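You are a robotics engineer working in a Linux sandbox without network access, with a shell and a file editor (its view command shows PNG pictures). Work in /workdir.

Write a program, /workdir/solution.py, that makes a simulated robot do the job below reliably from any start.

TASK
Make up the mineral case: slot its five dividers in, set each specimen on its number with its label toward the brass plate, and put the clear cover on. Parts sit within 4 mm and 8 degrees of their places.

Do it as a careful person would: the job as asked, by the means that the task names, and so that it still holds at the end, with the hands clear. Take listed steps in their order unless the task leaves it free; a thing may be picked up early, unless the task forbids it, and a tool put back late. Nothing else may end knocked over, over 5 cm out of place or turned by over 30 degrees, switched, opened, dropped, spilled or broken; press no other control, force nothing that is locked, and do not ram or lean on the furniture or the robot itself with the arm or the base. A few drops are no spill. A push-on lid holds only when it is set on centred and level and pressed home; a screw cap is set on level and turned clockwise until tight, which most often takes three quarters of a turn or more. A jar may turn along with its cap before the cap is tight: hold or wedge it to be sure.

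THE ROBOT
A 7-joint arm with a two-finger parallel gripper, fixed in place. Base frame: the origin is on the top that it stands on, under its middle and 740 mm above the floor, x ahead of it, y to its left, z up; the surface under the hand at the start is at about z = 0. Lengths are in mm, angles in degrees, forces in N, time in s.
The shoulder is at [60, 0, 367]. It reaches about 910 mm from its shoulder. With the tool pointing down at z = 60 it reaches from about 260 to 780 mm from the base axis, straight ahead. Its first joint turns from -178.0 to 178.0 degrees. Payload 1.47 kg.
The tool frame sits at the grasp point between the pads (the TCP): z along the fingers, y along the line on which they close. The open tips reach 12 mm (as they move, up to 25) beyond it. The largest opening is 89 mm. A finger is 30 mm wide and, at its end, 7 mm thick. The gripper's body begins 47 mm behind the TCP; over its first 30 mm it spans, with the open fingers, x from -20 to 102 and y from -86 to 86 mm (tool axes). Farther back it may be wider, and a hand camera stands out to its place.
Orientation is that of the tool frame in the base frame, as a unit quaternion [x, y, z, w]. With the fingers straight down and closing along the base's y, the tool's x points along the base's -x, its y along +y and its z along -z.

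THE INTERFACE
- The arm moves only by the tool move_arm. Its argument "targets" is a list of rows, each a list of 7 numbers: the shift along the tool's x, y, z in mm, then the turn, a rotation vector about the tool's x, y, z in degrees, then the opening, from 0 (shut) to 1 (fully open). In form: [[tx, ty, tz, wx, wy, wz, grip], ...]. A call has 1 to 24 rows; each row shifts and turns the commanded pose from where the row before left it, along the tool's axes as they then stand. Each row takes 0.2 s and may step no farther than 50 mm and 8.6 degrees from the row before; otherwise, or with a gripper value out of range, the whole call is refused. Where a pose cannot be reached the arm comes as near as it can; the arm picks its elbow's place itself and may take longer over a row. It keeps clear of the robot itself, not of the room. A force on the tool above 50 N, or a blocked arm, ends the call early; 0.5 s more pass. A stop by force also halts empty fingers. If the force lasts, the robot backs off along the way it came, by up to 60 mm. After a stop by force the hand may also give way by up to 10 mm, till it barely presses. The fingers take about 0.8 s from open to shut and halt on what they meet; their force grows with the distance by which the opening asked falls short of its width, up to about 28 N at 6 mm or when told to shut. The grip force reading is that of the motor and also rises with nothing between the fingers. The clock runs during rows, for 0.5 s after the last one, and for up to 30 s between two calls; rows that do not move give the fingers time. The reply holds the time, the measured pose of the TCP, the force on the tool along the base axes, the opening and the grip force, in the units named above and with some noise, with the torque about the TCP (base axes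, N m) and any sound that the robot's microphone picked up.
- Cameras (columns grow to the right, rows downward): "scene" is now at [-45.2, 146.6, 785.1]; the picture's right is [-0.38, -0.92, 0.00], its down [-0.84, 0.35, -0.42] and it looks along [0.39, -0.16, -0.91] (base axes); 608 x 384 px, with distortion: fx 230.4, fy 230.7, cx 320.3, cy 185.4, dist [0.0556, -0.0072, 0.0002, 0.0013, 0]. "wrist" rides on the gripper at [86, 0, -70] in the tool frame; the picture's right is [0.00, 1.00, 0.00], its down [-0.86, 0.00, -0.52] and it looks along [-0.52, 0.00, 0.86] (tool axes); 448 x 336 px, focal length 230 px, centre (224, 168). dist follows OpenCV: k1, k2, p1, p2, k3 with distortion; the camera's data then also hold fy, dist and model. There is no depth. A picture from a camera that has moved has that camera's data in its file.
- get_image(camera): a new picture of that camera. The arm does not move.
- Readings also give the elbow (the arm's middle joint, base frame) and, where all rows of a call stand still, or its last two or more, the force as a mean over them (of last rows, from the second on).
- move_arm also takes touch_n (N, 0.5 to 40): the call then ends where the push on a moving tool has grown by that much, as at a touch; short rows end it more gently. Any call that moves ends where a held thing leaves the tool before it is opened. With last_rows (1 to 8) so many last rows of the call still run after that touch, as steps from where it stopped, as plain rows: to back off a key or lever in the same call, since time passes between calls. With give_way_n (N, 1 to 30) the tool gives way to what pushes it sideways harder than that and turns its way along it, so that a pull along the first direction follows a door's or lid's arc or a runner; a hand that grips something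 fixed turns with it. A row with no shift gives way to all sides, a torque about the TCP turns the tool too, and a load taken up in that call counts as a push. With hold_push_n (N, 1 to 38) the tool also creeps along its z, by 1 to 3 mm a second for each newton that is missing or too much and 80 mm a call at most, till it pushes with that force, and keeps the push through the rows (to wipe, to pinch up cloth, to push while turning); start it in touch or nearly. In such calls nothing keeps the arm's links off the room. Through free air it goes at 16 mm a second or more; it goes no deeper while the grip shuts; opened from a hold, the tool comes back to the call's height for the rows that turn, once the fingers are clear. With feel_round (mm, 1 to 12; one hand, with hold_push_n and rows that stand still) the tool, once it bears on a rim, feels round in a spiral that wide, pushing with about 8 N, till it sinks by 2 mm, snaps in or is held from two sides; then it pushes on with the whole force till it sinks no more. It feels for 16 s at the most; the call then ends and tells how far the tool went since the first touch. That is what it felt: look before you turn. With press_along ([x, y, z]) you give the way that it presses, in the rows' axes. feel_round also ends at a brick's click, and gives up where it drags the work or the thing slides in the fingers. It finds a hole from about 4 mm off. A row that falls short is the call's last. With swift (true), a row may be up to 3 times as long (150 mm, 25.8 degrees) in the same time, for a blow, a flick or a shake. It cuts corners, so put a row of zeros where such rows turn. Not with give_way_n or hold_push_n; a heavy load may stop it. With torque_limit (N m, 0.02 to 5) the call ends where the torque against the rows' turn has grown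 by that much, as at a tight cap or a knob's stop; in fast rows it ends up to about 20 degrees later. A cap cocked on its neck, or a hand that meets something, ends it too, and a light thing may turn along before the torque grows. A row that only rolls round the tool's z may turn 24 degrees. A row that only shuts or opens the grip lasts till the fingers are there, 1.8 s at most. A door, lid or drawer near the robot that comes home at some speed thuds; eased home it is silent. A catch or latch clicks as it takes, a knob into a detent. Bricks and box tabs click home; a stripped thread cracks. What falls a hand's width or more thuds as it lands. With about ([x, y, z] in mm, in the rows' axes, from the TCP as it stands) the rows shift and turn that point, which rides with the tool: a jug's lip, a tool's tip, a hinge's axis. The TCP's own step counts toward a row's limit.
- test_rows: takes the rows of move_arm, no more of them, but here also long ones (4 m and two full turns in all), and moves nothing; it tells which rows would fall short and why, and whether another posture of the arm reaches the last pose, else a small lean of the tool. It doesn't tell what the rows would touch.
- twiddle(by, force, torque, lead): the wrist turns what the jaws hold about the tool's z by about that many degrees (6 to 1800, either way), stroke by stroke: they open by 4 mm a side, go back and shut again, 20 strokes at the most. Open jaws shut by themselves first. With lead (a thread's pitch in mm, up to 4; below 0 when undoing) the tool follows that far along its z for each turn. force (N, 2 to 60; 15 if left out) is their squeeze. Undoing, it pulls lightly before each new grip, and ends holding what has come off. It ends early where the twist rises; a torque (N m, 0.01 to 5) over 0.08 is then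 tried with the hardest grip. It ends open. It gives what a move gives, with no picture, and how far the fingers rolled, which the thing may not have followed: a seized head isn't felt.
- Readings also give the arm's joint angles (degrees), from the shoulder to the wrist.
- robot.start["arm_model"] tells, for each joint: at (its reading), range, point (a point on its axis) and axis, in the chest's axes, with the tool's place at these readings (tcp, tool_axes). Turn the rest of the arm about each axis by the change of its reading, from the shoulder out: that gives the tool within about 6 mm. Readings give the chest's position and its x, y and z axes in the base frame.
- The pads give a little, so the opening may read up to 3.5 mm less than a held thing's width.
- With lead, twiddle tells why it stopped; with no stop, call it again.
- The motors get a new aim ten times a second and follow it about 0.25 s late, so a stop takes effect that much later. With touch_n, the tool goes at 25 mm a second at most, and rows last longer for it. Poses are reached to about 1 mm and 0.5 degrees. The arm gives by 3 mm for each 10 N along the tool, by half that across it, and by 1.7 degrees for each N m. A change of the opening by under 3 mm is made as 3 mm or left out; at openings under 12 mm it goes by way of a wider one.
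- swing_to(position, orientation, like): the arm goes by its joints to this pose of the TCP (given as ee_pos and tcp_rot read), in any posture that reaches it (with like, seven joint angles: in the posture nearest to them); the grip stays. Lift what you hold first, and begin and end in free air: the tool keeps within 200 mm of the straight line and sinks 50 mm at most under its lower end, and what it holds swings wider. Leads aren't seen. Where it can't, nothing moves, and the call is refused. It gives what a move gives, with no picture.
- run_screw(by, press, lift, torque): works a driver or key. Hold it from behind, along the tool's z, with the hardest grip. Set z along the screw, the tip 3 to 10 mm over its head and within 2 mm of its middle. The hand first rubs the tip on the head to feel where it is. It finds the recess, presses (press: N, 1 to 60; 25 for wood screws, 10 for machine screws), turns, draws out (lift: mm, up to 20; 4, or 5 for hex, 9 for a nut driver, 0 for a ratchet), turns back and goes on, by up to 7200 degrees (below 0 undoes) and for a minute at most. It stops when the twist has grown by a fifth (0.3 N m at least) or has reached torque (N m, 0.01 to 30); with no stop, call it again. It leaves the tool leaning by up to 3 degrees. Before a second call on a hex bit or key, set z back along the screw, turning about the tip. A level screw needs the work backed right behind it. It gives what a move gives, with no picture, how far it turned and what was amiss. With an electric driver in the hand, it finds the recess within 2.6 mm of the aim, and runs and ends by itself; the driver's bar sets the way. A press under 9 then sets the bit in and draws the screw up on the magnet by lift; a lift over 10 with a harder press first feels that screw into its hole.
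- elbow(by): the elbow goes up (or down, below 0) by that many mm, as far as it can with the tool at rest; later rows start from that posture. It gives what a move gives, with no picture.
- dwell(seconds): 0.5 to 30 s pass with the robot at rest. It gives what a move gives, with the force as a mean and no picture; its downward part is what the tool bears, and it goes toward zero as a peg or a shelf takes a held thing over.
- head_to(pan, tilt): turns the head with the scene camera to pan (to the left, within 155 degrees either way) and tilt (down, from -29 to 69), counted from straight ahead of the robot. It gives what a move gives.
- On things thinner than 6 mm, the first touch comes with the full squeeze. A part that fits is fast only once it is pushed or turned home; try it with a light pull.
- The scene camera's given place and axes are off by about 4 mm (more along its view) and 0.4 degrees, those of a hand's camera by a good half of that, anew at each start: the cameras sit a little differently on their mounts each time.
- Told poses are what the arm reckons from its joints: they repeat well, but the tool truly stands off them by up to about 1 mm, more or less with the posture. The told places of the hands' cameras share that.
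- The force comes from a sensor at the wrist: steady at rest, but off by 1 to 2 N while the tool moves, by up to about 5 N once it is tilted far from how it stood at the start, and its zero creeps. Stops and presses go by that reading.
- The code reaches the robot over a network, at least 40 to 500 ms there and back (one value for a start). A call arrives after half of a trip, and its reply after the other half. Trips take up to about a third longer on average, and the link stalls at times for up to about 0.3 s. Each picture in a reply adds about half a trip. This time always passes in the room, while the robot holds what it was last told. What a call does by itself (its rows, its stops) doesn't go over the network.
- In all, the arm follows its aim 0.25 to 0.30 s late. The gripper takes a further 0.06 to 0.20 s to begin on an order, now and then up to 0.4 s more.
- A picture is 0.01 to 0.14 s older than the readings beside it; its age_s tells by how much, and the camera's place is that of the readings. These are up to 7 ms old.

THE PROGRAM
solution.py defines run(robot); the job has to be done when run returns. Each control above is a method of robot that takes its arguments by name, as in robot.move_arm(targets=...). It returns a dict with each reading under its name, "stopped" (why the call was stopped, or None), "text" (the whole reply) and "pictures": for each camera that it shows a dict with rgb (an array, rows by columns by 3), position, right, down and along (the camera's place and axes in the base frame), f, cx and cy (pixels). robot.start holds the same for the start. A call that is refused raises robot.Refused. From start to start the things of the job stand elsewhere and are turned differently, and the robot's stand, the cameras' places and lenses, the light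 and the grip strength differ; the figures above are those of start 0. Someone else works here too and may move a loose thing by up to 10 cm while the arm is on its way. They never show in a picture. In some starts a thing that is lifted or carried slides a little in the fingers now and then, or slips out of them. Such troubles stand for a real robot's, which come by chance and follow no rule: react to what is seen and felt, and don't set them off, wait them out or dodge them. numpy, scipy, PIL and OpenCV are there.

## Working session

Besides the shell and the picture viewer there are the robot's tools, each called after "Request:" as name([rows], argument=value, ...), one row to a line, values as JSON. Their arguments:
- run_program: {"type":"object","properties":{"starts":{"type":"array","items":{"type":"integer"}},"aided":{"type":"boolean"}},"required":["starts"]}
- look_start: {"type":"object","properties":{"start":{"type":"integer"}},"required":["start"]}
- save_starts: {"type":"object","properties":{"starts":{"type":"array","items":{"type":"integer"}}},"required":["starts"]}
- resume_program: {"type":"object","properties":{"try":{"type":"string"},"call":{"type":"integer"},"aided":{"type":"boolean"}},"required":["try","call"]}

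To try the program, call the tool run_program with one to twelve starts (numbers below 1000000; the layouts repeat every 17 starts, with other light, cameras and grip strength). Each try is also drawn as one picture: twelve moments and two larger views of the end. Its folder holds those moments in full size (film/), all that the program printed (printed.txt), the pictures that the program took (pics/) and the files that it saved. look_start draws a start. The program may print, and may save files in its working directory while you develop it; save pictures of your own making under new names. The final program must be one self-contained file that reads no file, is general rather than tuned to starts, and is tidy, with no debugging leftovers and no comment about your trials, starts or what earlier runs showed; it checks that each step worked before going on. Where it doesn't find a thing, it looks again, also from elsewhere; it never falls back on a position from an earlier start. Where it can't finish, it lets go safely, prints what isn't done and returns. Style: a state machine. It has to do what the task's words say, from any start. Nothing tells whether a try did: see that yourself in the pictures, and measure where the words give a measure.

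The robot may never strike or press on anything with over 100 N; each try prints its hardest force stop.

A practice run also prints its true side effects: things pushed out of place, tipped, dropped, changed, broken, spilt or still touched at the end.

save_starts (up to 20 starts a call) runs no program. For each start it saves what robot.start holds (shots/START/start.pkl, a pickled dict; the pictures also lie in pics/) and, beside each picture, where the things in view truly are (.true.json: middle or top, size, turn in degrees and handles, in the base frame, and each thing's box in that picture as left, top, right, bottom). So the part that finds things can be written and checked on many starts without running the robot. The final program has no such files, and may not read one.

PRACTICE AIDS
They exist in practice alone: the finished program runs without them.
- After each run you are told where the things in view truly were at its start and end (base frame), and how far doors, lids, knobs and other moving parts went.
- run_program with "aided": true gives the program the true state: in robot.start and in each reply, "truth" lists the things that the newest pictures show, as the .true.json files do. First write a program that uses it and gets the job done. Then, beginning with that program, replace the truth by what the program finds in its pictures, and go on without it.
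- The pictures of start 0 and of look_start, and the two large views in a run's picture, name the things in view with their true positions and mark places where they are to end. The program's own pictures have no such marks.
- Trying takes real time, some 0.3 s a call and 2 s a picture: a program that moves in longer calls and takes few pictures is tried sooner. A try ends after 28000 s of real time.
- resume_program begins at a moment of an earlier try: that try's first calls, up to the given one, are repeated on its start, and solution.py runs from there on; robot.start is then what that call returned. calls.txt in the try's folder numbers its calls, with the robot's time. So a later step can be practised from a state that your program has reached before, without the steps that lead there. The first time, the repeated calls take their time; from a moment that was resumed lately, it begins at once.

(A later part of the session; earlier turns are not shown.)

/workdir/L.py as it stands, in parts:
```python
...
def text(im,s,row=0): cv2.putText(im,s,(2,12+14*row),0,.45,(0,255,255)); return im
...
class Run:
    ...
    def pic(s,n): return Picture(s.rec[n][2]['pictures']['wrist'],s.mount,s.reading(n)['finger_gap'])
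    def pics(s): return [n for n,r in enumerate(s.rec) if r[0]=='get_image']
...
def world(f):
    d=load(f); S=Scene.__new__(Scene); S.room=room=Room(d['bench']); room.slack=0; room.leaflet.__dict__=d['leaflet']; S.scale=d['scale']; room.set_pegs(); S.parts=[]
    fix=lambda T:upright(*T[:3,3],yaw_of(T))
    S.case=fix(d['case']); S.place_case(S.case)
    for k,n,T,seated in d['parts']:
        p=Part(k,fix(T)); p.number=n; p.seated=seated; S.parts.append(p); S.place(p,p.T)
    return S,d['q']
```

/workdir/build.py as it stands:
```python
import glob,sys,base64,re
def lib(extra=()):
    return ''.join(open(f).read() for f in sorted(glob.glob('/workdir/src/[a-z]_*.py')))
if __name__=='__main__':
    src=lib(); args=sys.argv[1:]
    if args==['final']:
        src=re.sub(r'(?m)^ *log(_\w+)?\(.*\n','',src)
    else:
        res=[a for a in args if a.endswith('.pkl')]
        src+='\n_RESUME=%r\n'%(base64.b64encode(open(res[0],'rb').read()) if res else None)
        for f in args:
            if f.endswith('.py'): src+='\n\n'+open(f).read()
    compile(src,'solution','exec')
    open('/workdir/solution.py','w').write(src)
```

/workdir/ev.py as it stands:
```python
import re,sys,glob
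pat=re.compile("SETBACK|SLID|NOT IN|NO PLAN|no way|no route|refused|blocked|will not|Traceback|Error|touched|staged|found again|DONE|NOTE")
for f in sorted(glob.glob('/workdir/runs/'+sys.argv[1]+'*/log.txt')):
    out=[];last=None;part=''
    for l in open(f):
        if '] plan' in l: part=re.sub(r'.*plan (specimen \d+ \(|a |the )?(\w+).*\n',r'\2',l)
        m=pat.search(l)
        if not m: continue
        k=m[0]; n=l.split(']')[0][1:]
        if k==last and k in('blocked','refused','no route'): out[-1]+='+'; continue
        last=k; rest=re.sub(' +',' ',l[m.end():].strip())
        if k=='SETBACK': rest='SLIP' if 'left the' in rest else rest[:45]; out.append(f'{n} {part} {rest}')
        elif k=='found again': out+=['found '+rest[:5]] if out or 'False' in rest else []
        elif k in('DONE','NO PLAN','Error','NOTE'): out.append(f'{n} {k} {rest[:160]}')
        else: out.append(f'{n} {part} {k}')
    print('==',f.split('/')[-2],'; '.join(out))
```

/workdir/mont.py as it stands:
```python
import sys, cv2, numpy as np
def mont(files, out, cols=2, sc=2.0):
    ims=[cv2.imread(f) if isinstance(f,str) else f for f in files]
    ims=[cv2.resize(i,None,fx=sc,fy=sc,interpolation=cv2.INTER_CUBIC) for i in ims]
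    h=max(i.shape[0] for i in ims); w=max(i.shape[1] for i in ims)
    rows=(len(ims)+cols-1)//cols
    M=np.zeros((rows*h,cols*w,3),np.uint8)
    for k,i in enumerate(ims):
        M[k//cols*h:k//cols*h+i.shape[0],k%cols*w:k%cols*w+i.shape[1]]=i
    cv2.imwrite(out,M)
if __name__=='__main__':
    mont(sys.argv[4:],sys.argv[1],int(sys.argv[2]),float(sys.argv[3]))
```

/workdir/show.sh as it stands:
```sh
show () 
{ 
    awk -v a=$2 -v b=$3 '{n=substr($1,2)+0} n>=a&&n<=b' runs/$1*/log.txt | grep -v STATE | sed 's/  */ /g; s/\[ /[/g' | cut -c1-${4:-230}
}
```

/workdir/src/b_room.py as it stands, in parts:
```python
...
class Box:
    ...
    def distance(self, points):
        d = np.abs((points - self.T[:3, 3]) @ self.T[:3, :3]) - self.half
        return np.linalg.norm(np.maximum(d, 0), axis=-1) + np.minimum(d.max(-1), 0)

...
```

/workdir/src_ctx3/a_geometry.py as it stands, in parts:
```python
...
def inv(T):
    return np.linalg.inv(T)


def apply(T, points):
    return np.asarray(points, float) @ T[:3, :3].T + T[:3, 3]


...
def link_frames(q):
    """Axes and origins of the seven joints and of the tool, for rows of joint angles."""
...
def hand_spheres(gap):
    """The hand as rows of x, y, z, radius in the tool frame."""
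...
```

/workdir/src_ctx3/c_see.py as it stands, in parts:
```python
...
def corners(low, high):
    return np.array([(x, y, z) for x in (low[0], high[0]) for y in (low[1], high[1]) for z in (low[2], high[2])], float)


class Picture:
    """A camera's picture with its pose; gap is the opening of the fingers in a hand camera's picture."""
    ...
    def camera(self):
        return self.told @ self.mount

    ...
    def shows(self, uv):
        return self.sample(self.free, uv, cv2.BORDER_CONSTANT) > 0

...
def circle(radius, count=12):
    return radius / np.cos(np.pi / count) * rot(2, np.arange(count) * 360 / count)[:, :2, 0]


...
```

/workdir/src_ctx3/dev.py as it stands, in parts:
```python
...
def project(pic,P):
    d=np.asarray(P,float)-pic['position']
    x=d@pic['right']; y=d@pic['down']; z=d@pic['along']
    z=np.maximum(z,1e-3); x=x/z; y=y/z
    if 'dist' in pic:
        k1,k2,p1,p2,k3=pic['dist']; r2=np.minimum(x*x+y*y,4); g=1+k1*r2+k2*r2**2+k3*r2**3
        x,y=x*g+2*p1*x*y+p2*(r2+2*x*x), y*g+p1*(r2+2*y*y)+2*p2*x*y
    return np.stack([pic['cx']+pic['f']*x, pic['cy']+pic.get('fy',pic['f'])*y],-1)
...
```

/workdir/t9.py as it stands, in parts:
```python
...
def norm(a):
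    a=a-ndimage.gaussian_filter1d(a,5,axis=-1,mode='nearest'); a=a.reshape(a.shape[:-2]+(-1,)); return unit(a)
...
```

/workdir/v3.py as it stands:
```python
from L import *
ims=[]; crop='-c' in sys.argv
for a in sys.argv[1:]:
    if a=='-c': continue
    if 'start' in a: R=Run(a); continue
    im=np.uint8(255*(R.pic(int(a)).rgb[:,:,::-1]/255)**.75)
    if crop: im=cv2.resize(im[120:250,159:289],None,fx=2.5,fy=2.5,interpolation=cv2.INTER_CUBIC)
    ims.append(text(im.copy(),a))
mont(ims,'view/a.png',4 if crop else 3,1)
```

```bash
cd /workdir && sed -n 1,32p runs/028_start123/log.txt | cut -c1-200; sed -n 1,32p runs/028_start126/log.txt | cut -c1-200; grep -n get_image runs/028_start123/trace.txt | head -32 | cut -d' ' -f1 | tr '\n' ' '
```

```text
[0] STATE survey_room 
[2] leaflet 0.51 404 [-100.2  168.7] 0.36 -104
[7] leaflet 0.51 412 [  1.6 164.9] -0.62 8
[7] STATE survey_case 
[15] leaflet 0.61 412 [ -0.8 168.7] -0.52 8
[15] cal [ 1.1  2.7 -2.2] [ 273.5 -155.2   -7.7] 176.55 1.0018
[15] STATE search 
[39] rejected specimen [ 244.1 -340.3   -7.7]
[43] rejected specimen [ 312.2 -391.2   -7.7]
[63]   found again True a short divider [ 466.4 -300.    -7.7] [0.4 1.  0.3 0.3 0.  0. ]
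[63] STATE feel_table 
[67] felt -8.00 seen -7.72 [0.4 0.1 0.7] 18.10
[68] leaflet 0.61 412 [ -0.8 168.7] -0.52 8
[68] cal [ 1.   2.6 -2. ] [ 273.5 -155.2   -8. ] 176.55 1.0018
[68]   a long divider [ 307.7 -289.2   -8. ] 7.70 1 [ 0.7 -0.2  0.  -0.3  0.   0. ]
[68]   specimen 8 (topaz) [ 530.5 -181.6   -8. ] -55.70 1 [0.5 0.4 0.  0.3 0.  0. ]
[68]   specimen 2 (gypsum) [454.7 -51.1  -8. ] 120.10 1 [-0.3  0.9  0.5  0.1  0.   0. ]
[68]   specimen 10 (diamond) [ 736.7 -229.6   -8. ] -94.40 1 [-0.3  0.4  0.   0.6  0.   0. ]
[68]   specimen 4 (fluorite) [ 633.3 -390.8   -8. ] -78.40 1 [ 0.3  0.2  0.  -0.4  0.   0. ]
[68]   specimen 9 (corundum) [ 547.5 -350.8   -8. ] -27.70 1 [0.5 0.2 0.  0.3 0.  0. ]
[68]   specimen 7 (quartz) [ 713.1 -444.4   -8. ] 5.50 1 [0.1 0.6 0.5 0.5 0.  0. ]
[68]   specimen 1 (talc) [  43.8 -184.2   -8. ] 29.50 1 [-0.2 -0.2  0.5 -0.5  0.   0. ]
[68]   specimen 3 (calcite) [ -28.  -259.8   -8. ] 58.20 1 [0.  0.2 0.  0.2 0.  0. ]
[68]   specimen 6 (feldspar) [-186.8 -204.2   -8. ] 165.20 1 [ 0.2 -0.2  0.5  0.2  0.   0. ]
[68]   specimen 5 (apatite) [515.6  13.9  -8. ] 10.70 4 [  2.6 -10.1   0.5 179.7   0.    0. ]
[68]   the cover [  44.  -384.2   -8. ] 12.50 2 None
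[68]   a short divider [ 227.5 -370.9   -8. ] -81.80 1 [-0.5  0.1  0.   0.2  0.   0. ]
[68]   a short divider [ 288.4 -370.8   -8. ] -82.30 1 [ 0.4  0.2  0.  -0.3  0.   0. ]
[68]   a short divider [ 320.9 -372.    -8. ] -94.80 1 [-0.1  0.   0.   0.2  0.   0. ]
[68]   a short divider [ 466.4 -300.    -8. ] -95.70 1 [0.4 1.  0.  0.3 0.  0. ]
[68] STATE choose 
[68] plan a short divider ((0, 0), 180, 10, 8) 5.70 True
[0] STATE survey_room 
[3] leaflet 0.74 412 [ 26.3 175.9] -4.08 16
[8] leaflet 0.65 380 [ 31.2 175.7] -4.03 32
[8] STATE survey_case 
[16] leaflet 0.64 380 [ 30.6 176.2] -4.03 32
[16] cal [ 0.2  1.  -1. ] [315.8  30.2  -4.6] -144.58 1.0014
[16] STATE search 
[37] rejected specimen [460.9 267.9  -4.6]
[69]   found again True a short divider [513.  -32.3  -4.6] [ 0.  -0.3 -0.6  0.2  0.   0. ]
[69] STATE feel_table 
[73] felt -3.70 seen -4.62 [ 0.6  0.  -0.2] 17.90
[74] leaflet 0.64 380 [ 30.6 176.2] -4.03 32
[74] cal [ 0.2  1.2 -1.8] [315.8  30.2  -3.7] -144.59 1.0014
[74]   a long divider [489.2  41.1  -3.7] -133.30 1 [ 0.2  0.1  0.3 -0.3  0.   0. ]
[74]   specimen 2 (gypsum) [578.   35.3  -3.7] -103.30 1 [-1.   0.3  0.8 -0.3  0.   0. ]
[74]   specimen 5 (apatite) [636.6 116.8  -3.7] -175.10 1 [-0.4 -0.2  0.8 -0.1  0.   0. ]
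[74]   specimen 10 (diamond) [735.  160.4  -3.7] -24.00 1 [-1.  -0.6  0.3  0.   0.   0. ]
[74]   specimen 8 (topaz) [577.4 268.5  -3.7] -73.80 1 [-0.6 -0.5  0.3  0.2  0.   0. ]
[74]   specimen 7 (quartz) [482.9 354.2  -3.7] -28.20 1 [-0.1 -0.8  0.8 -0.2  0.   0. ]
[74]   specimen 6 (feldspar) [ 174.1 -109.5   -3.7] -13.20 1 [ 0.1  0.5  0.8 -0.2  0.   0. ]
[74]   specimen 1 (talc) [  32.8 -203.4   -3.7] -163.50 1 [ 0.8  0.6  0.8 -0.5  0.   0. ]
[74]   specimen 3 (calcite) [ -69.9 -188.1   -3.7] 167.60 1 [ 0.1  0.9  0.3 -0.4  0.   0. ]
[74]   specimen 9 (corundum) [767.4 -73.6  -3.7] -115.30 1 [-0.6 -0.6  0.3 -0.3  0.   0. ]
[74]   specimen 4 (fluorite) [460.5 267.8  -3.7] -49.60 4 [-0.5 -0.2  0.3 90.4  0.   0. ]
[74]   the cover [ 226.1 -320.8   -3.7] 39.80 2 [ 0.1  0.2  0.3 -0.2  0.   0. ]
[74]   a short divider [ 360.7 -196.2   -3.7] -55.40 1 [-0.3  0.8  0.3 -0.4  0.   0. ]
[74]   a short divider [ 376.7 -143.7   -3.7] -66.80 1 [-0.3  0.3  0.3  0.2  0.   0. ]
[74]   a short divider [470.5 -95.7  -3.7] -41.30 1 [-0.5  0.3  0.3 -0.3  0.   0. ]
[74]   a short divider [513.1 -32.2  -3.7] -30.80 1 [ 0.1 -0.2  0.3  0.2  0.   0. ]
[74] STATE choose 
[74] plan a short divider ((0, 0), 180, -20, 8) 6.03 True
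[74] STATE approach a short divider
2:2 4:4 7:7 9:9 11:11 13:13 15:15 18:18 20:20 22:22 24:24 26:26 28:28 30:30 33:33 35:35 37:37 39:39 41:41 43:43 45:45 47:47 49:49 51:51 53:53 55:55 57:57 59:59 61:61 63:63 71:71 74:74 
```

```bash
cd /workdir && cat > t29.py <<'EOF'
from L import *
ims=[]
for d,xy,ns in (('028_start123',(515.6,13.9),None),('028_start126',(460.5,267.8),None)):
    R=Run(d); z=R.st['bench'][2,3]
    for n in R.pics():
        if n>70: break
        P=R.pic(n); c=P.project(np.array([[*xy,z+12]]))[0]
        if 30<c[0]<420 and 30<c[1]<300:
            dist=np.linalg.norm(P.eye-[*xy,z]); size=100*185/dist; k=240/size
            A=np.array([[k,0,120-k*c[0]],[0,k,120-k*c[1]]]); im=cv2.warpAffine(np.uint8(255*(P.rgb[:,:,::-1]/255)**.75),A,(240,240),flags=cv2.INTER_CUBIC)
            ims.append(text(im,f'{d[-3:]} {n} d{dist:.0f}'))
mont(ims,'view/a.png',6,1); print(len(ims))
EOF
python3 t29.py
```

```text
18
```

View /workdir/view/a.png

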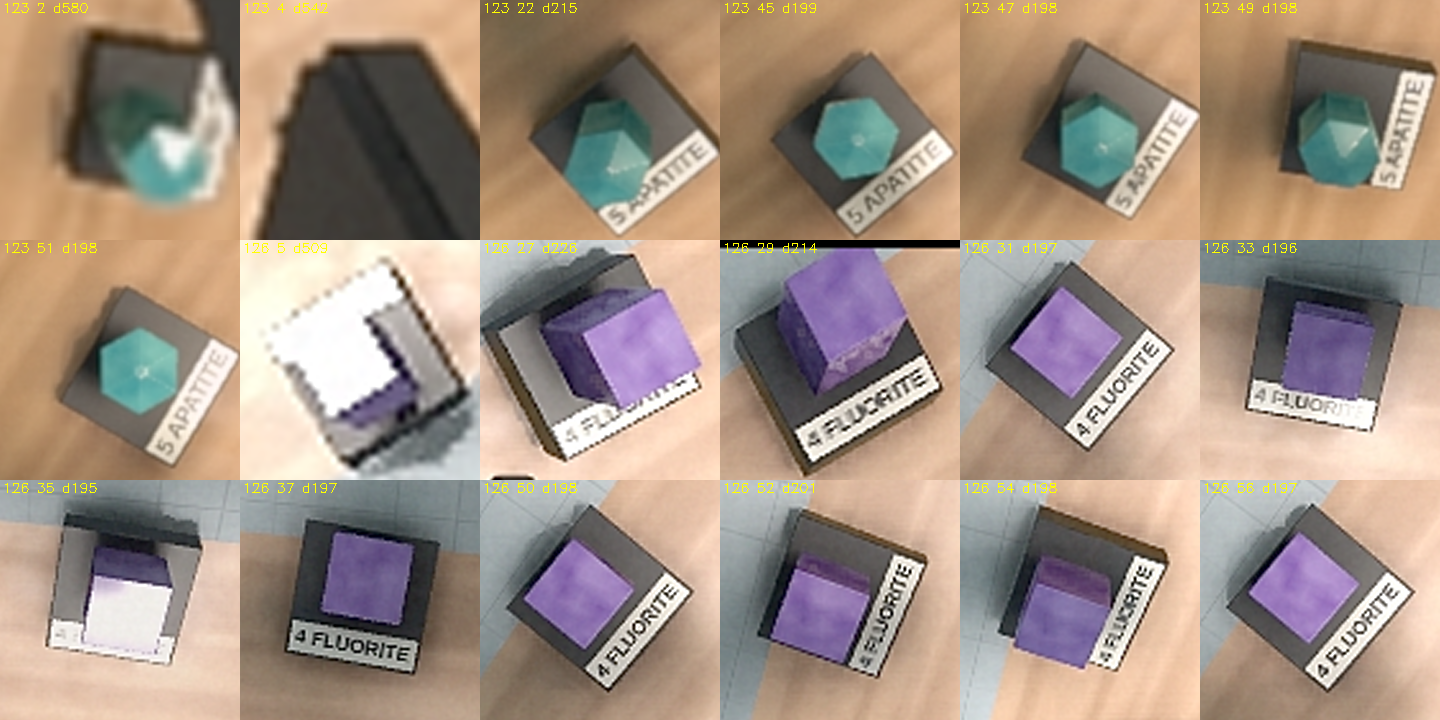

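```bash
cd /workdir && . ./show.sh; python3 ev.py 028_start124 | fold -w 220; show 028_start124 55 145 200
```

```text
== 028_start124 68 short SLID; 122 short SLIP; found True ; 129 NO PLAN [('a short divider', array([ 426.1, -177. ]))]; 135 NOTE shifted ((0, 51.099999999999994), 180, 0, 9.0) [ 5.6 -31.9 -0.1] 8.80 [-0.6 0.6 -1.1] None;
 141 short it is gone [ 426.8 -177.3 86.1]; 160 short no route+++++; found False; 401 short no route++++; found True ; 507 short touched; 507 short the fingers met something [ 281.3 -246.2 34.9; 528 short no route; 587 s
hort the force on the tool passed its limit at 73 ; 609 short the force on the tool passed its limit at 58 ; 626 short the force on the tool passed its limit at 77 ; found True ; 637 short touched; 637 short the fingers 
met something [ 266.1 -249.3 35. ; found True ; 648 short touched; 648 short the fingers met something [ 265.8 -249.6 34.9; 663 short the force on the tool passed its limit at 58 ; found True ; 674 short touched; 674 sho
rt the fingers met something [ 262.9 -246.3 35.2; found True ; 685 short touched; 685 short the fingers met something [ 266.1 -249.9 35.1; found True ; 696 short touched; 696 short the fingers met something [ 262.6 -246.
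4 34.9; found True ; 707 short touched; 707 short the fingers met something [ 265. -250.1 34.9]; found True ; 718 short touched; 718 short the fingers met something [ 265.3 -249.9 35.1; found True ; 729 short touched; 72
9 short the fingers met something [ 265.9 -249.8 35.1; found True ; 740 short touched; 740 short the fingers met something [ 265.4 -249.3 34.8; found True ; 751 short touched; 751 short the fingers met something [ 265.2 
-249.6 34.9; found True ; 762 short touched; 762 short the fingers met something [ 265.2 -248.8 34.9; found True ; 773 short touched; 773 short the fingers met something [ 265.5 -248.2 34.8; found True ; 784 short touche
d; 784 short the fingers met something [ 265.6 -248.6 34.8; found True ; 802 short touched; 802 short the fingers met something [ 265.2 -249.7 35. ; found True ; 813 short touched; 813 short the fingers met something [ 2
65.8 -250. 34.9]; found True ; 824 short touched; 824 short the fingers met something [ 266.3 -249.6 35. ; found True ; 835 short touched; 835 short the fingers met something [ 266.3 -249.7 35.2; found True ; 846 short t
ouched; 846 short the fingers met something [ 265.5 -249.6 35. ; found True ; 857 short touched; 857 short the fingers met something [ 264.7 -250.3 34.2; found True ; 868 short touched; 868 short the fingers met somethin
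g [ 266.2 -250.3 34.9; found True ; 879 short touched; 879 short the fingers met something [ 266. -249.3 35. ]; found True ; 890 short touched; 890 short the fingers met something [ 265.5 -249.7 35.1; found True ; 901 sh
ort touched; 901 short the fingers met something [ 266.2 -248.6 35. 
[55] felt -1.19 seen 0.06 [-0.2 -0.1 0.4] 18.50
[56] leaflet 0.62 380 [0.3 185.4] -0.01 0
[56] cal [0.5 -2.7 -1.8] [324.5 -161.9 -1.1] -44.90 0.9935
[56] a long divider [412.2 -83.3 -1.1] 121.60 1 [-0.8 0.7 -0.1 0.6 0. 0. ]
[56] specimen 5 (apatite) [399.7 65.2 -1.1] 128.40 1 [-0.3 0.2 0.4 0.4 0. 0. ]
[56] specimen 9 (corundum) [296.4 55.8 -1.1] -135.70 1 [-0.6 -0.2 -0.1 0.3 0. 0. ]
[56] specimen 2 (gypsum) [212.9 23.8 -1.1] 82.80 1 [-1.1 -0.2 0.4 -0.2 0. 0. ]
[56] specimen 8 (topaz) [155.8 -39.5 -1.1] -154.30 1 [-1.2 0.5 -0.1 -0.3 0. 0. ]
[56] specimen 10 (diamond) [182.1 107.3 -1.1] 80.10 1 [-0.9 -0.7 -0.1 0.1 0. 0. ]
[56] specimen 7 (quartz) [362. 156.1 -1.1] -60.30 1 [-1. 0.1 0.4 -0.3 0. 0. ]
[56] specimen 4 (fluorite) [380.8 258.8 -1.1] 44.10 1 [-0.2 -0.2 -0.1 0.1 0. 0. ]
[56] specimen 3 (calcite) [574.2 -191.9 -1.1] -17.80 1 [-0.8 -0.9 -0.1 0.2 0. 0. ]
[56] specimen 1 (talc) [495.1 -501. -1.1] 147.20 1 [-0.9 -0. 0.4 0.2 0. 0. ]
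[56] specimen 6 (feldspar) [375.8 -501.8 -1.1] 96.40 1 [-1.2 0.2 0.4 0.4 0. 0. ]
[56] the cover [736.7 -276.9 -1.1] 51.50 2 None
[56] a short divider [525.5 -119.6 -1.1] 31.60 1 [-1.5 -0.6 -0.1 0.6 0. 0. ]
[56] a short divider [494.4 -68.8 -1.1] 31.60 1 [-0.6 0.2 -0.1 0.6 0. 0. ]
[56] a short divider [463. -17.4 -1.1] 31.60 1 [-1. -0.4 -0.1 0.6 0. 0. ]
[56] a short divider [431.5 33.2 -1.1] 31.60 1 [-1.5 0.2 -0.1 0.6 0. 0. ]
[56] plan a short divider ((0, 0), 180, 0, 8) 4.22 True
[59] standoff 0.77 31 [-0.3 -0.5 0.1 0. 0. -0.1] err [-1. -1. -0.1 0.5 0. 0. ]
[62] between 0.74 24 [0.6 0.3 0.1 0. 0. 0.1] err [-0.7 -0.4 -0.1 0.6 0. 0. ]
[63] closed 2.90 3.00 [0. 0. 0.2] [-0.2 -0.2 0.4]
[64] on table 0.77 10 [0.5 0.4 -0. -0. 0. 0.2] turned 0.77 [-0.4 -0.3 -0. 0. -0. 0.4] err [-0.8 -0.4 -0.1 -0.3 0. 1. ] or [-0.8 -0.5 -0.1 -0.1 0.1 1. ]
[66] hold 0.69 10 [0.1 0.3 -0. 0.1 0.1 -0.2] slid 0.70 10 [0.3 0.2 -1.1 0.1 0.7 -0.3] gap 2.90 err [-0.6 -0.4 -0.1 -0.2 0.5 1. ] then [-0.5 -0.7 -0.1 -0.4 0.6 1. ] or [-0.7 -0.8 -1.1 -0.4 1.2 1. ]
[68] hold 0.69 10 [-0.4 0.2 -0.2 0. -0.1 -0.2] slid 0.80 12 [0.3 0.2 -2.7 -0. -2.5 -0.2] gap 2.90 err [-0.9 0. 2.3 0.2 0.3 0. ] then [-0.5 0.1 2.1 -0. 0.4 0. ] or [-1.2 -0.6 -0.4 -0. 2.8 0. ]
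[68] SLID [0.3 0.2 -2.7 -0. -2.5 -0.2] [-1.2 -0.6 -0.4 -0. 2.8 0. ]
[68] case 0.83 400 [-0. 0.1 -0.6 -0. 0. 0.1] far 0.83 [-0. 0.1 -0.6 -0. 0. 0.1] err [-0.7 -0. -0.2 0.2]
[72] down (0, 0) [-0.5 -0.2 1.2] [-0.1 0.2 0.2] 2.90
[75] case 0.80 404 [-0.1 -0. -0.4 -0. 0. 0. ] far 0.80 [-0.1 -0. -0.4 -0. 0. 0. ] err [-0.8 0.1 0.1 0.2]
[75] seat a short divider 0.69 28 [-0.5 -0.2 0.1 0. 0. -0.1] None err [-1.3 0.7 -0.1 0.2 0. 0. ]
[75] plan a short divider ((0, 0), 180, 0, 8) 1.58 True
[78] standoff 0.80 31 [-0.3 -0.3 0.1 -0. 0. -0. ] err [-0.7 -0.3 -0.1 0.6 0. 0. ]
[81] between 0.78 22 [0.5 0.3 -0. -0. 0. 0. ] err [-0.4 0.3 -0.1 0.6 0. 0. ]
[82] closed 3.30 3.00 [-1. 2.1 0.2] [-0.5 0.2 0.3]
[83] on table 0.76 10 [0.4 -0.3 -0. 0. 0. 0.3] turned 0.76 [-0.4 0.4 -0. -0. -0. 0.4] err [-1.1 -0.3 -0.1 0.9 0. 0. ] or [-1.1 -0.4 -0.1 1. 0. 0. ]
[85] hold 0.66 10 [-0.2 -0. -0.1 -0. -0. -0. ] slid 0.68 10 [0.1 -0. -1.6 -0. 0.6 -0. ] gap 2.90 err [-1.3 -0.7 -0.6 0.1 0.7 0. ] then [-1.1 -0.6 -0.7 0.1 0.7 0. ] or [-1.4 -0.8 -2.1 0.1 0.6 0. ]
[87] hold 0.74 10 [-0.1 0.2 -0.1 -0. -0.1 -0.2] slid 0.78 10 [0.4 0.1 -1.5 -0.1 -2.1 -0.2] gap 2.90 err [-0.8 -0.1 -0.5 0.4 0.3 0. ] then [-0.6 -0.1 -0.6 0.2 0.2 0. ] or [-1.1 -0.6 -2. 0.2 1.8 0. ]
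[87] case 0.81 465 [0.1 0. -0.1 -0. 0. -0. ] far 0.81 [0.1 0. -0.1 -0. 0. -0. ] err [-0.7 0. 0.3 0.2]
[91] down (0, 0) [-0.5 -0.7 -0.4] [0. -0.2 0.4] 2.90
[94] case 0.79 472 [0. 0.1 -0.2 -0. 0. 0. ] far 0.79 [0. 0.1 -0.2 -0. 0. 0. ] err [-0.6 0. 0.2 0.2]
[94] seat a short divider 0.66 28 [-0.4 -0. 0.2 0. 0. -0.1] None err [-0.3 0.1 -0.1 0.2 0. 0. ]
[94] plan a short divider ((0, 0), 180, 0, 8) 1.00 True
[97] standoff 0.79 31 [-0.6 -0.5 0. 0. 0. -0.1] err [-1.8 -1.3 -0.1 0.6 0. 0. ]
[100] between 0.78 24 [0.7 0.2 0. 0. 0. 0. ] err [-1.3 -0.8 -0.1 0.6 0. 0. ]
[101] closed 2.90 3.00 [-0.1 0.4 0.3] [0.1 -0. -0.2]
[102] on table 0.78 10 [0.6 0.1 -0. 0. 0. 0.1] turned 0.78 [-0.6 -0.1 -0. -0. -0. 0.2] err [-1.3 0.1 -0.1 -0.3 0. 0. ] or [-1.3 0. -0.1 -0.2 0. 0. ]
[104] hold 0.68 10 [-0.2 0.2 -0.1 -0.1 -0. -0.2] slid 0.71 10 [0.2 0.2 -1.3 -0.1 -1.5 -0.2] gap 2.90 err [-0.9 -0.4 -0.1 -0.2 0.6 1. ] then [-0.7 -0.5 -0.2 -0.4 0.6 1. ] or [-1.1 -0.7 -1.3 -0.4 2.1 1.
[106] hold 0.75 10 [-0. 0.3 -0.1 -0.1 -0.1 -0.2] slid 0.79 10 [0.4 0.2 -1.2 -0.1 -2. -0.2] gap 2.90 err [-0.7 0.2 0.2 0.1 0.1 0. ] then [-0.5 -0. 0.2 -0. 0.1 0. ] or [-1. -0.4 -1. -0.1 2.1 0. ]
[106] case 0.77 482 [0.1 -0.2 0.1 -0. 0. -0.1] far 0.77 [0.1 -0.2 0.1 -0. 0. -0.1] err [-0.7 -0.2 0.5 0.2]
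[110] down (0, 0) [0.3 -0.4 -0.1] [0.1 0. 0.2] 2.90
[113] case 0.75 481 [-0.1 -0. 0. -0. 0. 0. ] far 0.75 [-0.1 -0. 0. -0. 0. 0. ] err [-0.7 -0.1 0.5 0.2]
[113] seat a short divider 0.65 28 [0.2 -0.2 0.1 0. 0. -0.3] None err [-1.6 0.3 -0.1 0.2 0. 0. ]
[113] plan a short divider ((0, 0), 180, 0, 8) 0.85 True
[116] standoff 0.81 31 [0.1 -0.6 0.1 0. 0. -0.1] err [-1.1 -0.3 -0.1 0.5 0. 0. ]
[119] between 0.73 24 [0.6 0.1 -0. 0. 0. 0.1] err [-0.6 0.1 -0.1 0.6 0. 0. ]
[120] closed 2.90 3.00 [-0.1 -0.1 0.1] [-0.2 0.9 0.3]
[121] on table 0.77 10 [0.5 -0.3 -0. 0. 0. 0.2] turned 0.77 [-0.5 0.4 -0. -0. -0. 0.2] err [-1.5 -0.3 -0.1 -0.4 0. 0. ] or [-1.5 -0.4 -0.1 -0.3 0. 0. ]
[122] SETBACK stopped in row 5: the held thing left the tool; the commanded pose is now the measured one [431.4 32.6 74.6]
[125] overview 330 [431.6 32.5 -1.1] ['short']
[129] found again True a short divider [426.1 -177. -1.1] [83.1 2. -6.1 -90. 0. 0. ]
[129] NO PLAN [('a short divider', array([426.1, -177. ]))]
[132] case 0.78 378 [0.2 -0.1 0.2 -0. 0. -0.1] far 0.78 [0.2 -0.1 0.2 -0. 0. -0.1] err [-0.6 -0.3 0.6 0.1]
[135] NOTE shifted ((0, 51.099999999999994), 180, 0, 9.0) [5.6 -31.9 -0.1] 8.80 [-0.6 0.6 -1.1] None
[138] case 0.77 376 [0.2 0.3 0.1 -0. 0. 0. ] far 0.77 [0.2 0.3 0.1 -0. 0. 0. ] err [-0.7 -0.1 0.6 0.1]
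[138] plan a short divider ((0, 0), 180, 0, 8) 0.55 True
[141] standoff 0.02 29 [-1.3 0.3 0. 0. 0. 0.7] err [76.4 34.2 -6.1 -89.3 0. 0. ]
[141] SETBACK it is gone [426.8 -177.3 86.1]
[143] overview 330 [426.8 -177.3 -1.1] ['short']
[145] overview 470 [294. 266.5 10.9] ['short']
```

```bash
cd /workdir && ls runs/028_start124 | head -30; ls runs/028_start124/film; grep -n -i "force\b\|blocked\|thud" runs/028_start124/trace.txt | cut -c1-260 | head -20
```

```text
calls.txt
film
film.png
log.txt
pics
printed.txt
rec0000.pkl
rec0150.pkl
rec0300.pkl
rec0450.pkl
rec0600.pkl
rec0750.pkl
rec0900.pkl
solution.py
state0056.pkl
state0075.pkl
state0094.pkl
state0113.pkl
state0129.pkl
state0138.pkl
state0380.pkl
state0502.pkl
state0632.pkl
state0643.pkl
state0669.pkl
state0680.pkl
state0691.pkl
state0702.pkl
state0713.pkl
state0724.pkl
00_0s.png
01_76s.png
02_132s.png
03_185s.png
04_293s.png
05_411s.png
06_649s.png
07_898s.png
08_1112s.png
09_1305s.png
10_1608s.png
11_1788s.png
55:55 move_arm 114.9 [285.8, -372.5, 23.8] q [-55, 33, -3, 133, 6, 14, -154] F [-0.2, -0.1, 0.4] [0.01, -0.02, 0.0] gap 18.5 0.0 stopped in row 8: the force on the tool changed by as much as was asked; the commanded pos 
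72:72 move_arm 142.2 [272.7, -112.6, 40.8] q [-30, 19, 18, 161, 88, -4, -146] F [-0.1, 0.2, 0.2] [-0.02, 0.01, 0.0] gap 2.9 21.9 stopped in row 8: the force on the tool changed by as much as was asked; the commanded pos 
91:91 move_arm 167.6 [306.9, -146.1, 36.7] q [-28, 19, 0, 163, 12, -1, -84] F [0.0, -0.2, 0.4] [0.04, -0.01, -0.02] gap 2.9 22.2 stopped in row 8: the force on the tool changed by as much as was asked; the commanded pos 
110:110 move_arm 194.3 [341.4, -179.1, 37.5] q [-31, 22, 0, 154, 4, 4, -80] F [0.1, 0.0, 0.2] [0.0, 0.01, 0.0] gap 2.9 22.2 stopped in row 8: the force on the tool changed by as much as was asked; the commanded pos 
507:507 move_arm 995.8 [281.3, -246.2, 34.9] q [-49, 23, 1, 147, -3, 20, 0] F [0.0, 0.3, 1.3] [-0.01, 0.02, -0.02] gap 14.1 0.0 stopped in row 3: the force on the tool changed by as much as was asked; the commanded pos 
587:587 swing_to 1186.4 [688.8, -318.8, 253.8] q [-16, 32, -11, 105, -1, 5, 16] F [0.3, -0.5, 2.4] [0.22, -0.04, -0.02] gap 88.9 0.6 the force on the tool passed its limit at 73 N (the readings are from after the stop); the 
609:609 swing_to 1219.1 [557.4, -306.2, 134.2] q [-21, 35, -7, 104, -18, 39, 98] F [-1.4, 0.5, 4.7] [0.14, -0.21, -0.02] gap 88.4 0.1 the force on the tool passed its limit at 58 N (the readings are from after the stop); the 
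626:626 swing_to 1248.4 [558.3, -302.3, 174.6] q [-10, 25, -21, 126, -13, 4, 36] F [0.6, -0.2, 1.0] [0.13, 0.11, -0.04] gap 89.1 0.5 the force on the tool passed its limit at 77 N (the readings are from after the stop); the 
637:637 move_arm 1268.9 [266.1, -249.3, 35.0] q [-48, 21, -1, 156, 5, 3, -5] F [0.1, 0.0, 0.7] [0.02, 0.04, -0.02] gap 14.3 0.0 stopped in row 3: the force on the tool changed by as much as was asked; the commanded pos 
648:648 move_arm 1290.4 [265.8, -249.6, 34.9] q [-48, 21, 0, 156, 10, 2, -8] F [0.3, 0.0, 0.6] [0.05, 0.04, -0.02] gap 13.6 0.1 stopped in row 3: the force on the tool changed by as much as was asked; the commanded pos 
663:663 swing_to 1321.2 [335.6, -271.5, 140.2] q [-29, 11, -8, 139, -25, 42, 153] F [0.3, 0.4, 7.2] [-0.1, -0.26, -0.09] gap 88.4 0.2 the force on the tool passed its limit at 58 N (the readings are from after the stop); the 
674:674 move_arm 1339.1 [262.9, -246.3, 35.2] q [-49, 21, -1, 157, 2, 2, -2] F [-0.4, 0.6, 2.9] [0.06, 0.03, -0.01] gap 14.1 0.1 stopped in row 3: the force on the tool changed by as much as was asked; the commanded pos 
685:685 move_arm 1360.8 [266.1, -249.9, 35.1] q [-50, 21, 0, 156, 1, 3, -1] F [0.2, 0.5, 1.6] [0.04, 0.07, -0.02] gap 14.3 0.1 stopped in row 3: the force on the tool changed by as much as was asked; the commanded pos 
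696:696 move_arm 1382.8 [262.6, -246.4, 34.9] q [-49, 21, 0, 157, 6, 2, -6] F [0.2, 0.0, 0.9] [0.02, 0.07, -0.01] gap 14.3 0.0 stopped in row 3: the force on the tool changed by as much as was asked; the commanded pos 
707:707 move_arm 1404.4 [265.0, -250.1, 34.9] q [-47, 21, -1, 156, 9, 2, -8] F [-0.1, 0.3, 1.4] [0.0, 0.02, -0.02] gap 14.1 0.0 stopped in row 3: the force on the tool changed by as much as was asked; the commanded pos 
718:718 move_arm 1426.4 [265.3, -249.9, 35.1] q [-49, 21, -1, 156, 2, 2, -2] F [0.3, -0.1, 0.5] [0.03, 0.07, -0.02] gap 14.1 0.1 stopped in row 3: the force on the tool changed by as much as was asked; the commanded pos 
729:729 move_arm 1448.3 [265.9, -249.8, 35.1] q [-47, 22, -1, 156, 9, 2, -8] F [0.2, -0.1, 0.9] [0.0, 0.07, -0.02] gap 14.1 0.1 stopped in row 3: the force on the tool changed by as much as was asked; the commanded pos 
740:740 move_arm 1470.8 [265.4, -249.3, 34.8] q [-49, 21, 0, 156, 5, 2, -5] F [0.5, 0.1, 0.8] [0.0, 0.1, -0.02] gap 13.6 0.1 stopped in row 3: the force on the tool changed by as much as was asked; the commanded pos 
751:751 move_arm 1492.2 [265.2, -249.6, 34.9] q [-48, 21, -1, 156, 9, 2, -8] F [0.4, -0.1, 0.8] [0.03, 0.06, -0.02] gap 14.1 0.1 stopped in row 3: the force on the tool changed by as much as was asked; the commanded pos 
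762:762 move_arm 1514.4 [265.2, -248.8, 34.9] q [-49, 21, 0, 156, 6, 2, -6] F [0.5, -0.3, 1.0] [0.03, 0.09, -0.03] gap 14.3 0.2 stopped in row 3: the force on the tool changed by as much as was asked; the commanded pos 
```

```bash
cd /workdir && python3 v3.py 028_start124 116 119 121 127 129 145; sed -n '584,589p;606,611p;623,628p;660,665p' runs/028_start124/trace.txt | cut -c1-250; sed -n '585,588p' runs/028_start124/calls.txt | cut -c1-400
```

```text
584 swing_to 1180.2 [57.7, 255.6, 226.3] q [81, -30, 4, 161, 11, 56, 38] F [0.1, 0.1, 0.4] [0.03, 0.05, -0.02] gap 88.4 0.0  
585 get_image taken
586 swing_to 1184.5 [507.2, 227.9, 247.2] q [37, 3, -10, 133, 4, 29, 27] F [0.5, 0.3, 0.2] [-0.01, 0.09, -0.03] gap 88.4 0.0  
587 swing_to 1186.4 [688.8, -318.8, 253.8] q [-16, 32, -11, 105, -1, 5, 16] F [0.3, -0.5, 2.4] [0.22, -0.04, -0.02] gap 88.9 0.6 the force on the tool passed its limit at 73 N (the readings are from after the stop); the 
588 move_arm 1187.3 [688.5, -318.8, 254.4] q [-15, 32, -13, 105, -1, 5, 17] F [1.1, -0.8, 3.2] [0.25, 0.07, -0.08] gap 88.9 0.3  
589 move_arm 1188.2 [688.5, -318.8, 254.4] q [-15, 32, -13, 105, -1, 5, 17] F [1.1, -0.8, 3.1] [0.24, 0.07, -0.08] gap 88.9 0.7  
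606 get_image taken
607 swing_to 1217.4 [543.9, -305.4, 138.5] q [-16, 36, -11, 102, -22, 46, 117] F [7.1, -13.2, 40.1] [1.44, -0.87, -0.23] gap 88.4 0.0  
608 get_image taken
609 swing_to 1219.1 [557.4, -306.2, 134.2] q [-21, 35, -7, 104, -18, 39, 98] F [-1.4, 0.5, 4.7] [0.14, -0.21, -0.02] gap 88.4 0.1 the force on the tool passed its limit at 58 N (the readings are from after the stop); the 
610 move_arm 1220.0 [557.3, -307.2, 134.7] q [-20, 35, -8, 104, -19, 39, 99] F [-1.0, 0.7, 5.1] [0.15, -0.15, -0.03] gap 88.4 0.1  
611 move_arm 1220.8 [557.3, -307.2, 134.7] q [-20, 35, -8, 104, -19, 39, 99] F [-1.1, 0.5, 5.1] [0.18, -0.17, 0.0] gap 88.4 0.0  
623 swing_to 1241.2 [471.6, 198.1, 386.7] q [40, -5, -2, 115, -26, 73, 101] F [-0.4, -0.2, 0.3] [0.08, 0.0, -0.01] gap 88.4 0.0  
624 swing_to 1244.0 [672.9, -319.3, 381.1] q [-14, 34, -10, 67, -17, 66, 63] F [-1.0, -0.4, 0.6] [0.13, -0.09, 0.04] gap 88.4 0.0  
625 get_image taken
626 swing_to 1248.4 [558.3, -302.3, 174.6] q [-10, 25, -21, 126, -13, 4, 36] F [0.6, -0.2, 1.0] [0.13, 0.11, -0.04] gap 89.1 0.5 the force on the tool passed its limit at 77 N (the readings are from after the stop); the 
627 move_arm 1249.3 [560.4, -303.8, 175.6] q [-10, 25, -22, 126, -14, 4, 36] F [-1.0, 1.0, 2.1] [0.01, 0.06, -0.06] gap 89.1 1.1  
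628 move_arm 1250.2 [560.6, -304.0, 175.8] q [-10, 25, -22, 126, -13, 4, 36] F [-0.7, 1.2, 1.4] [0.01, 0.04, -0.06] gap 89.1 0.7  
660 swing_to 1314.6 [537.5, -211.0, 224.2] q [-11, 15, -7, 119, -28, 44, 95] F [-0.6, 0.0, 0.5] [0.06, -0.05, 0.0] gap 88.4 0.0  
661 swing_to 1316.4 [339.5, -557.3, 381.0] q [-53, 14, -6, 97, -19, 51, 51] F [-0.3, 0.2, 0.7] [0.07, 0.0, 0.01] gap 88.4 0.0  
662 get_image taken
663 swing_to 1321.2 [335.6, -271.5, 140.2] q [-29, 11, -8, 139, -25, 42, 153] F [0.3, 0.4, 7.2] [-0.1, -0.26, -0.09] gap 88.4 0.2 the force on the tool passed its limit at 58 N (the readings are from after the stop); the 
664 move_arm 1322.1 [335.5, -271.9, 141.0] q [-29, 11, -8, 138, -24, 43, 152] F [0.1, 0.0, 8.8] [-0.14, -0.34, -0.03] gap 88.4 0.2  
665 move_arm 1323.0 [335.4, -272.0, 141.0] q [-29, 11, -8, 138, -24, 43, 152] F [0.0, 0.0, 8.8] [-0.14, -0.35, -0.02] gap 88.4 0.1  
585 1180.3 s get_image
586 1184.5 s swing_to
587 1186.4 s swing_to
588 1187.3 s move_arm
```

View /workdir/view/a.png

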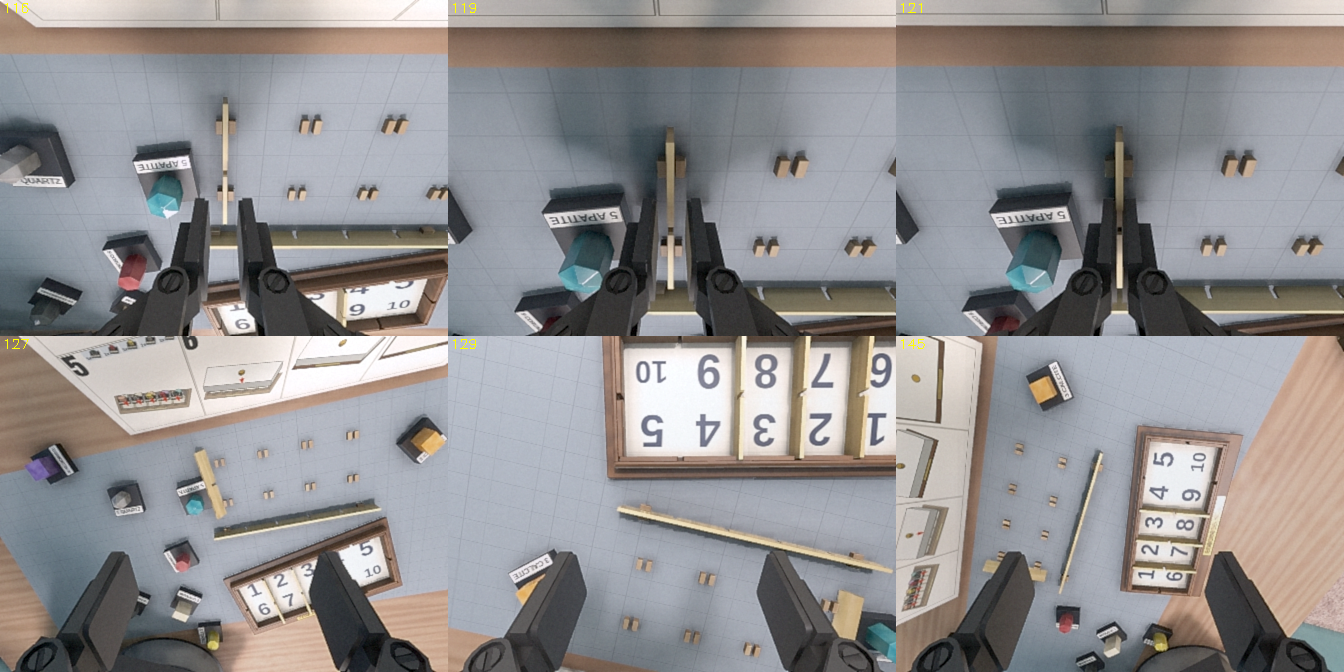

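View /workdir/runs/028_start124/film.png

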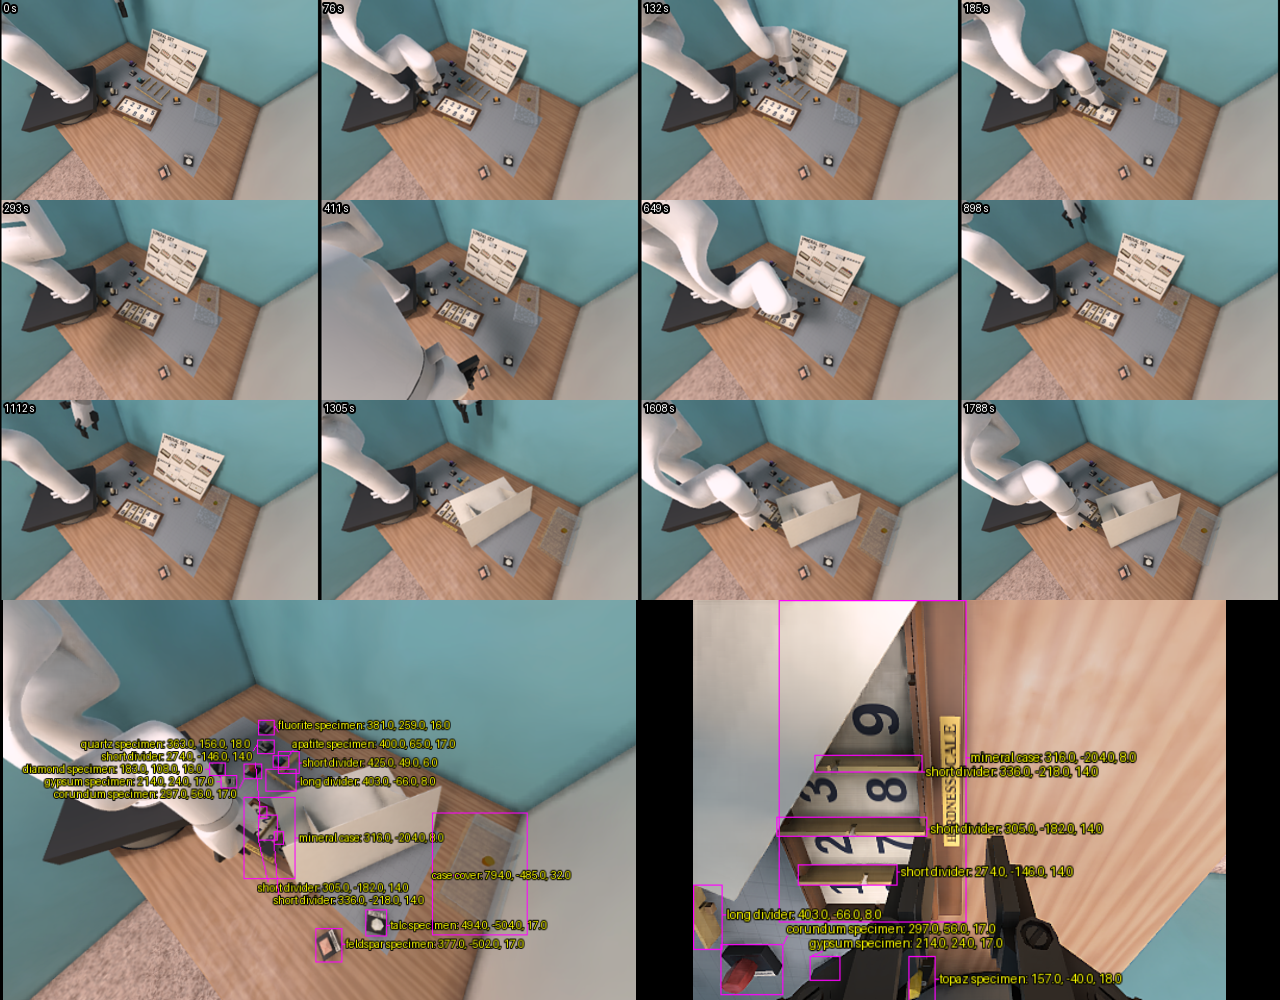

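```bash
cd /workdir && cat > t30.py <<'EOF'
from L import *
R=Run('028_start124'); S,q=world(R.d+'/state0502.pkl'); room=S.room
print(R.rec[587][1], R.rec[587][2]['text'][:700])
a=np.array(R.rec[586][2]['joint angles']); b=np.array(R.rec[587][1]['like'])
Q=np.linspace(a,b,21); Rr,p=link_frames(Q)
for k in range(21):
    sp=hand_spheres(88.5); pts=sp[:,:3]@Rr[k,7].T+p[k,7]; d=room.leaflet.distance(pts)-sp[:,3]
    print(k,p[k,7],d.min().round(1),sp[d.argmin()],apply(inv(room.bench),pts[d.argmin()]))
print(room.leaflet.half*2, apply(inv(room.bench),room.leaflet.T[:3,3]))
ims=[]
for n in R.pics():
    if n>585: break
    P=R.pic(n); c=apply(room.leaflet.T,corners(-room.leaflet.half,room.leaflet.half))[[1,3,7,5]]
    uv=P.project(c[1:3])
    if P.shows(P.project(np.linspace(c[1],c[2],9))).any() and ((c[1:3]-P.eye)@P.camera[:3,2]>30).all():
        im=np.uint8(P.rgb[:,:,::-1]).copy()
        for i in range(4):
            l=np.linspace(c[i],c[(i+1)%4],30); l=l[(l-P.eye)@P.camera[:3,2]>30]
            for u in P.project(l): cv2.circle(im,np.int32(u),1,(0,0,255),-1)
        ims.append(text(im,str(n)))
P=Picture(R.rec[0][2]['pictures']['scene']); im=np.uint8(P.rgb[:,:,::-1]).copy()
for i in range(4):
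    for u in P.project(np.linspace(c[i],c[(i+1)%4],30)): cv2.circle(im,np.int32(u),1,(0,0,255),-1)
ims=[im[:336,100:548].copy()]+ims
print(len(ims)); mont(ims[:6],'view/a.png',3,1)
EOF
python3 t30.py
```

```text
{'position': [669.4458390447003, -360.95967116171926, 225.39023879634476], 'like': [-16.510027715695657, 36.04506165141074, -15.491941813534622, 104.20182586151358, -3.331733018667486, 1.6501805314917741, 17.601097537149492], 'orientation': [0.8823786337609504, -0.32315586624213105, 0.3211600393441941, 0.1176199894741204]} t: 1186.4
ee_pos: [688.8, -318.8, 253.8]
tcp_rot: [0.888, -0.312, 0.327, 0.082]
wrist_force: [0.3, -0.5, 2.4]
wrist_torque: [0.22, -0.04, -0.02]
finger_gap: 88.9
grasp_force: 0.6
joint angles: [-16.5, 31.8, -11.1, 104.7, -1.0, 5.0, 15.6]
elbow: [247.1, -65.9, 589.0]
chest position: [-0.1, -0.3, 367.1]
chest axes: [[1.0, -0.0002, 0.0], [0.0002, 1.0, 0.0], [0.0, 0.0, 1.0]]
stops so far: 1, the hardest at 73 N
stopped: the force on the tool passed its limit at 73 N (the readings are from after the stop); the commanded pose is now the measured one
0 [507.24 228.34 247.88] 71.9 [ 13.   -46.25  10.16   2.  ] [-246.26  300.71  249.41]
1 [529.69 208.77 247.7 ] 46.9 [ 13.   -46.25  10.16   2.  ] [-216.32  310.78  249.49]
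2 [551.13 187.58 247.42] 32.8 [ 13.   -49.25  10.16   2.  ] [-187.83  320.9   249.93]
3 [571.43 164.85 247.04] 27.4 [ 13.   -49.25  10.16   2.  ] [-156.22  327.42  249.76]
4 [590.51 140.65 246.56] 23.5 [ 13.   -49.25  10.16   2.  ] [-123.98  332.04  249.46]
5 [608.24 115.07 245.99] 21.1 [ 13.   -49.25  10.16   2.  ] [-91.25 334.73 249.04]
6 [624.55  88.19 245.33] 20.1 [ 13.   -49.25  10.16   2.  ] [-58.15 335.45 248.49]
7 [639.33  60.13 244.57] 20.8 [ 13.   -49.25  10.16   2.  ] [-24.83 334.19 247.82]
8 [652.53  30.98 243.71] 23.0 [ 13.   -49.25  10.16   2.  ] [  8.6  330.93 247.03]
9 [664.06   0.85 242.76] 26.7 [ 13.   -49.25  10.16   2.  ] [ 41.99 325.68 246.1 ]
10 [673.86 -30.15 241.7 ] 32.0 [ 13.   -49.25  10.16   2.  ] [ 75.22 318.43 245.05]
11 [681.88 -61.89 240.55] 38.8 [ 13.   -49.25  10.16   2.  ] [108.15 309.21 243.86]
12 [688.07 -94.26 239.3 ] 47.1 [ 13.   -49.25  10.16   2.  ] [140.66 298.05 242.55]
13 [ 692.4  -127.14  237.95] 56.9 [ 13.   -49.25  10.16   2.  ] [172.62 284.98 241.1 ]
14 [ 694.84 -160.4   236.49] 68.1 [-13.   -49.25  10.16   2.  ] [184.18 260.29 225.67]
15 [ 695.38 -193.91  234.92] 82.6 [-13.   -49.25  10.16   2.  ] [214.74 244.21 223.43]
16 [ 694.   -227.55  233.25] 105.9 [-13.   -49.25  10.16   2.  ] [244.43 226.33 221.06]
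17 [ 690.7  -261.2   231.46] 133.6 [-13.   -49.25  10.16   2.  ] [273.15 206.73 218.57]
18 [ 685.5  -294.73  229.56] 157.7 [  0.   -72.   -55.84  12.  ] [265.21 194.02 276.81]
19 [ 678.41 -328.03  227.53] 183.0 [  0.   -72.   -55.84  12.  ] [290.44 172.57 273.11]
20 [ 669.45 -360.96  225.39] 209.5 [  0.   -72.   -55.84  12.  ] [314.48 149.73 269.23]
[386.   301.08 200.  ] [  0.28 354.23  64.49]
7
```

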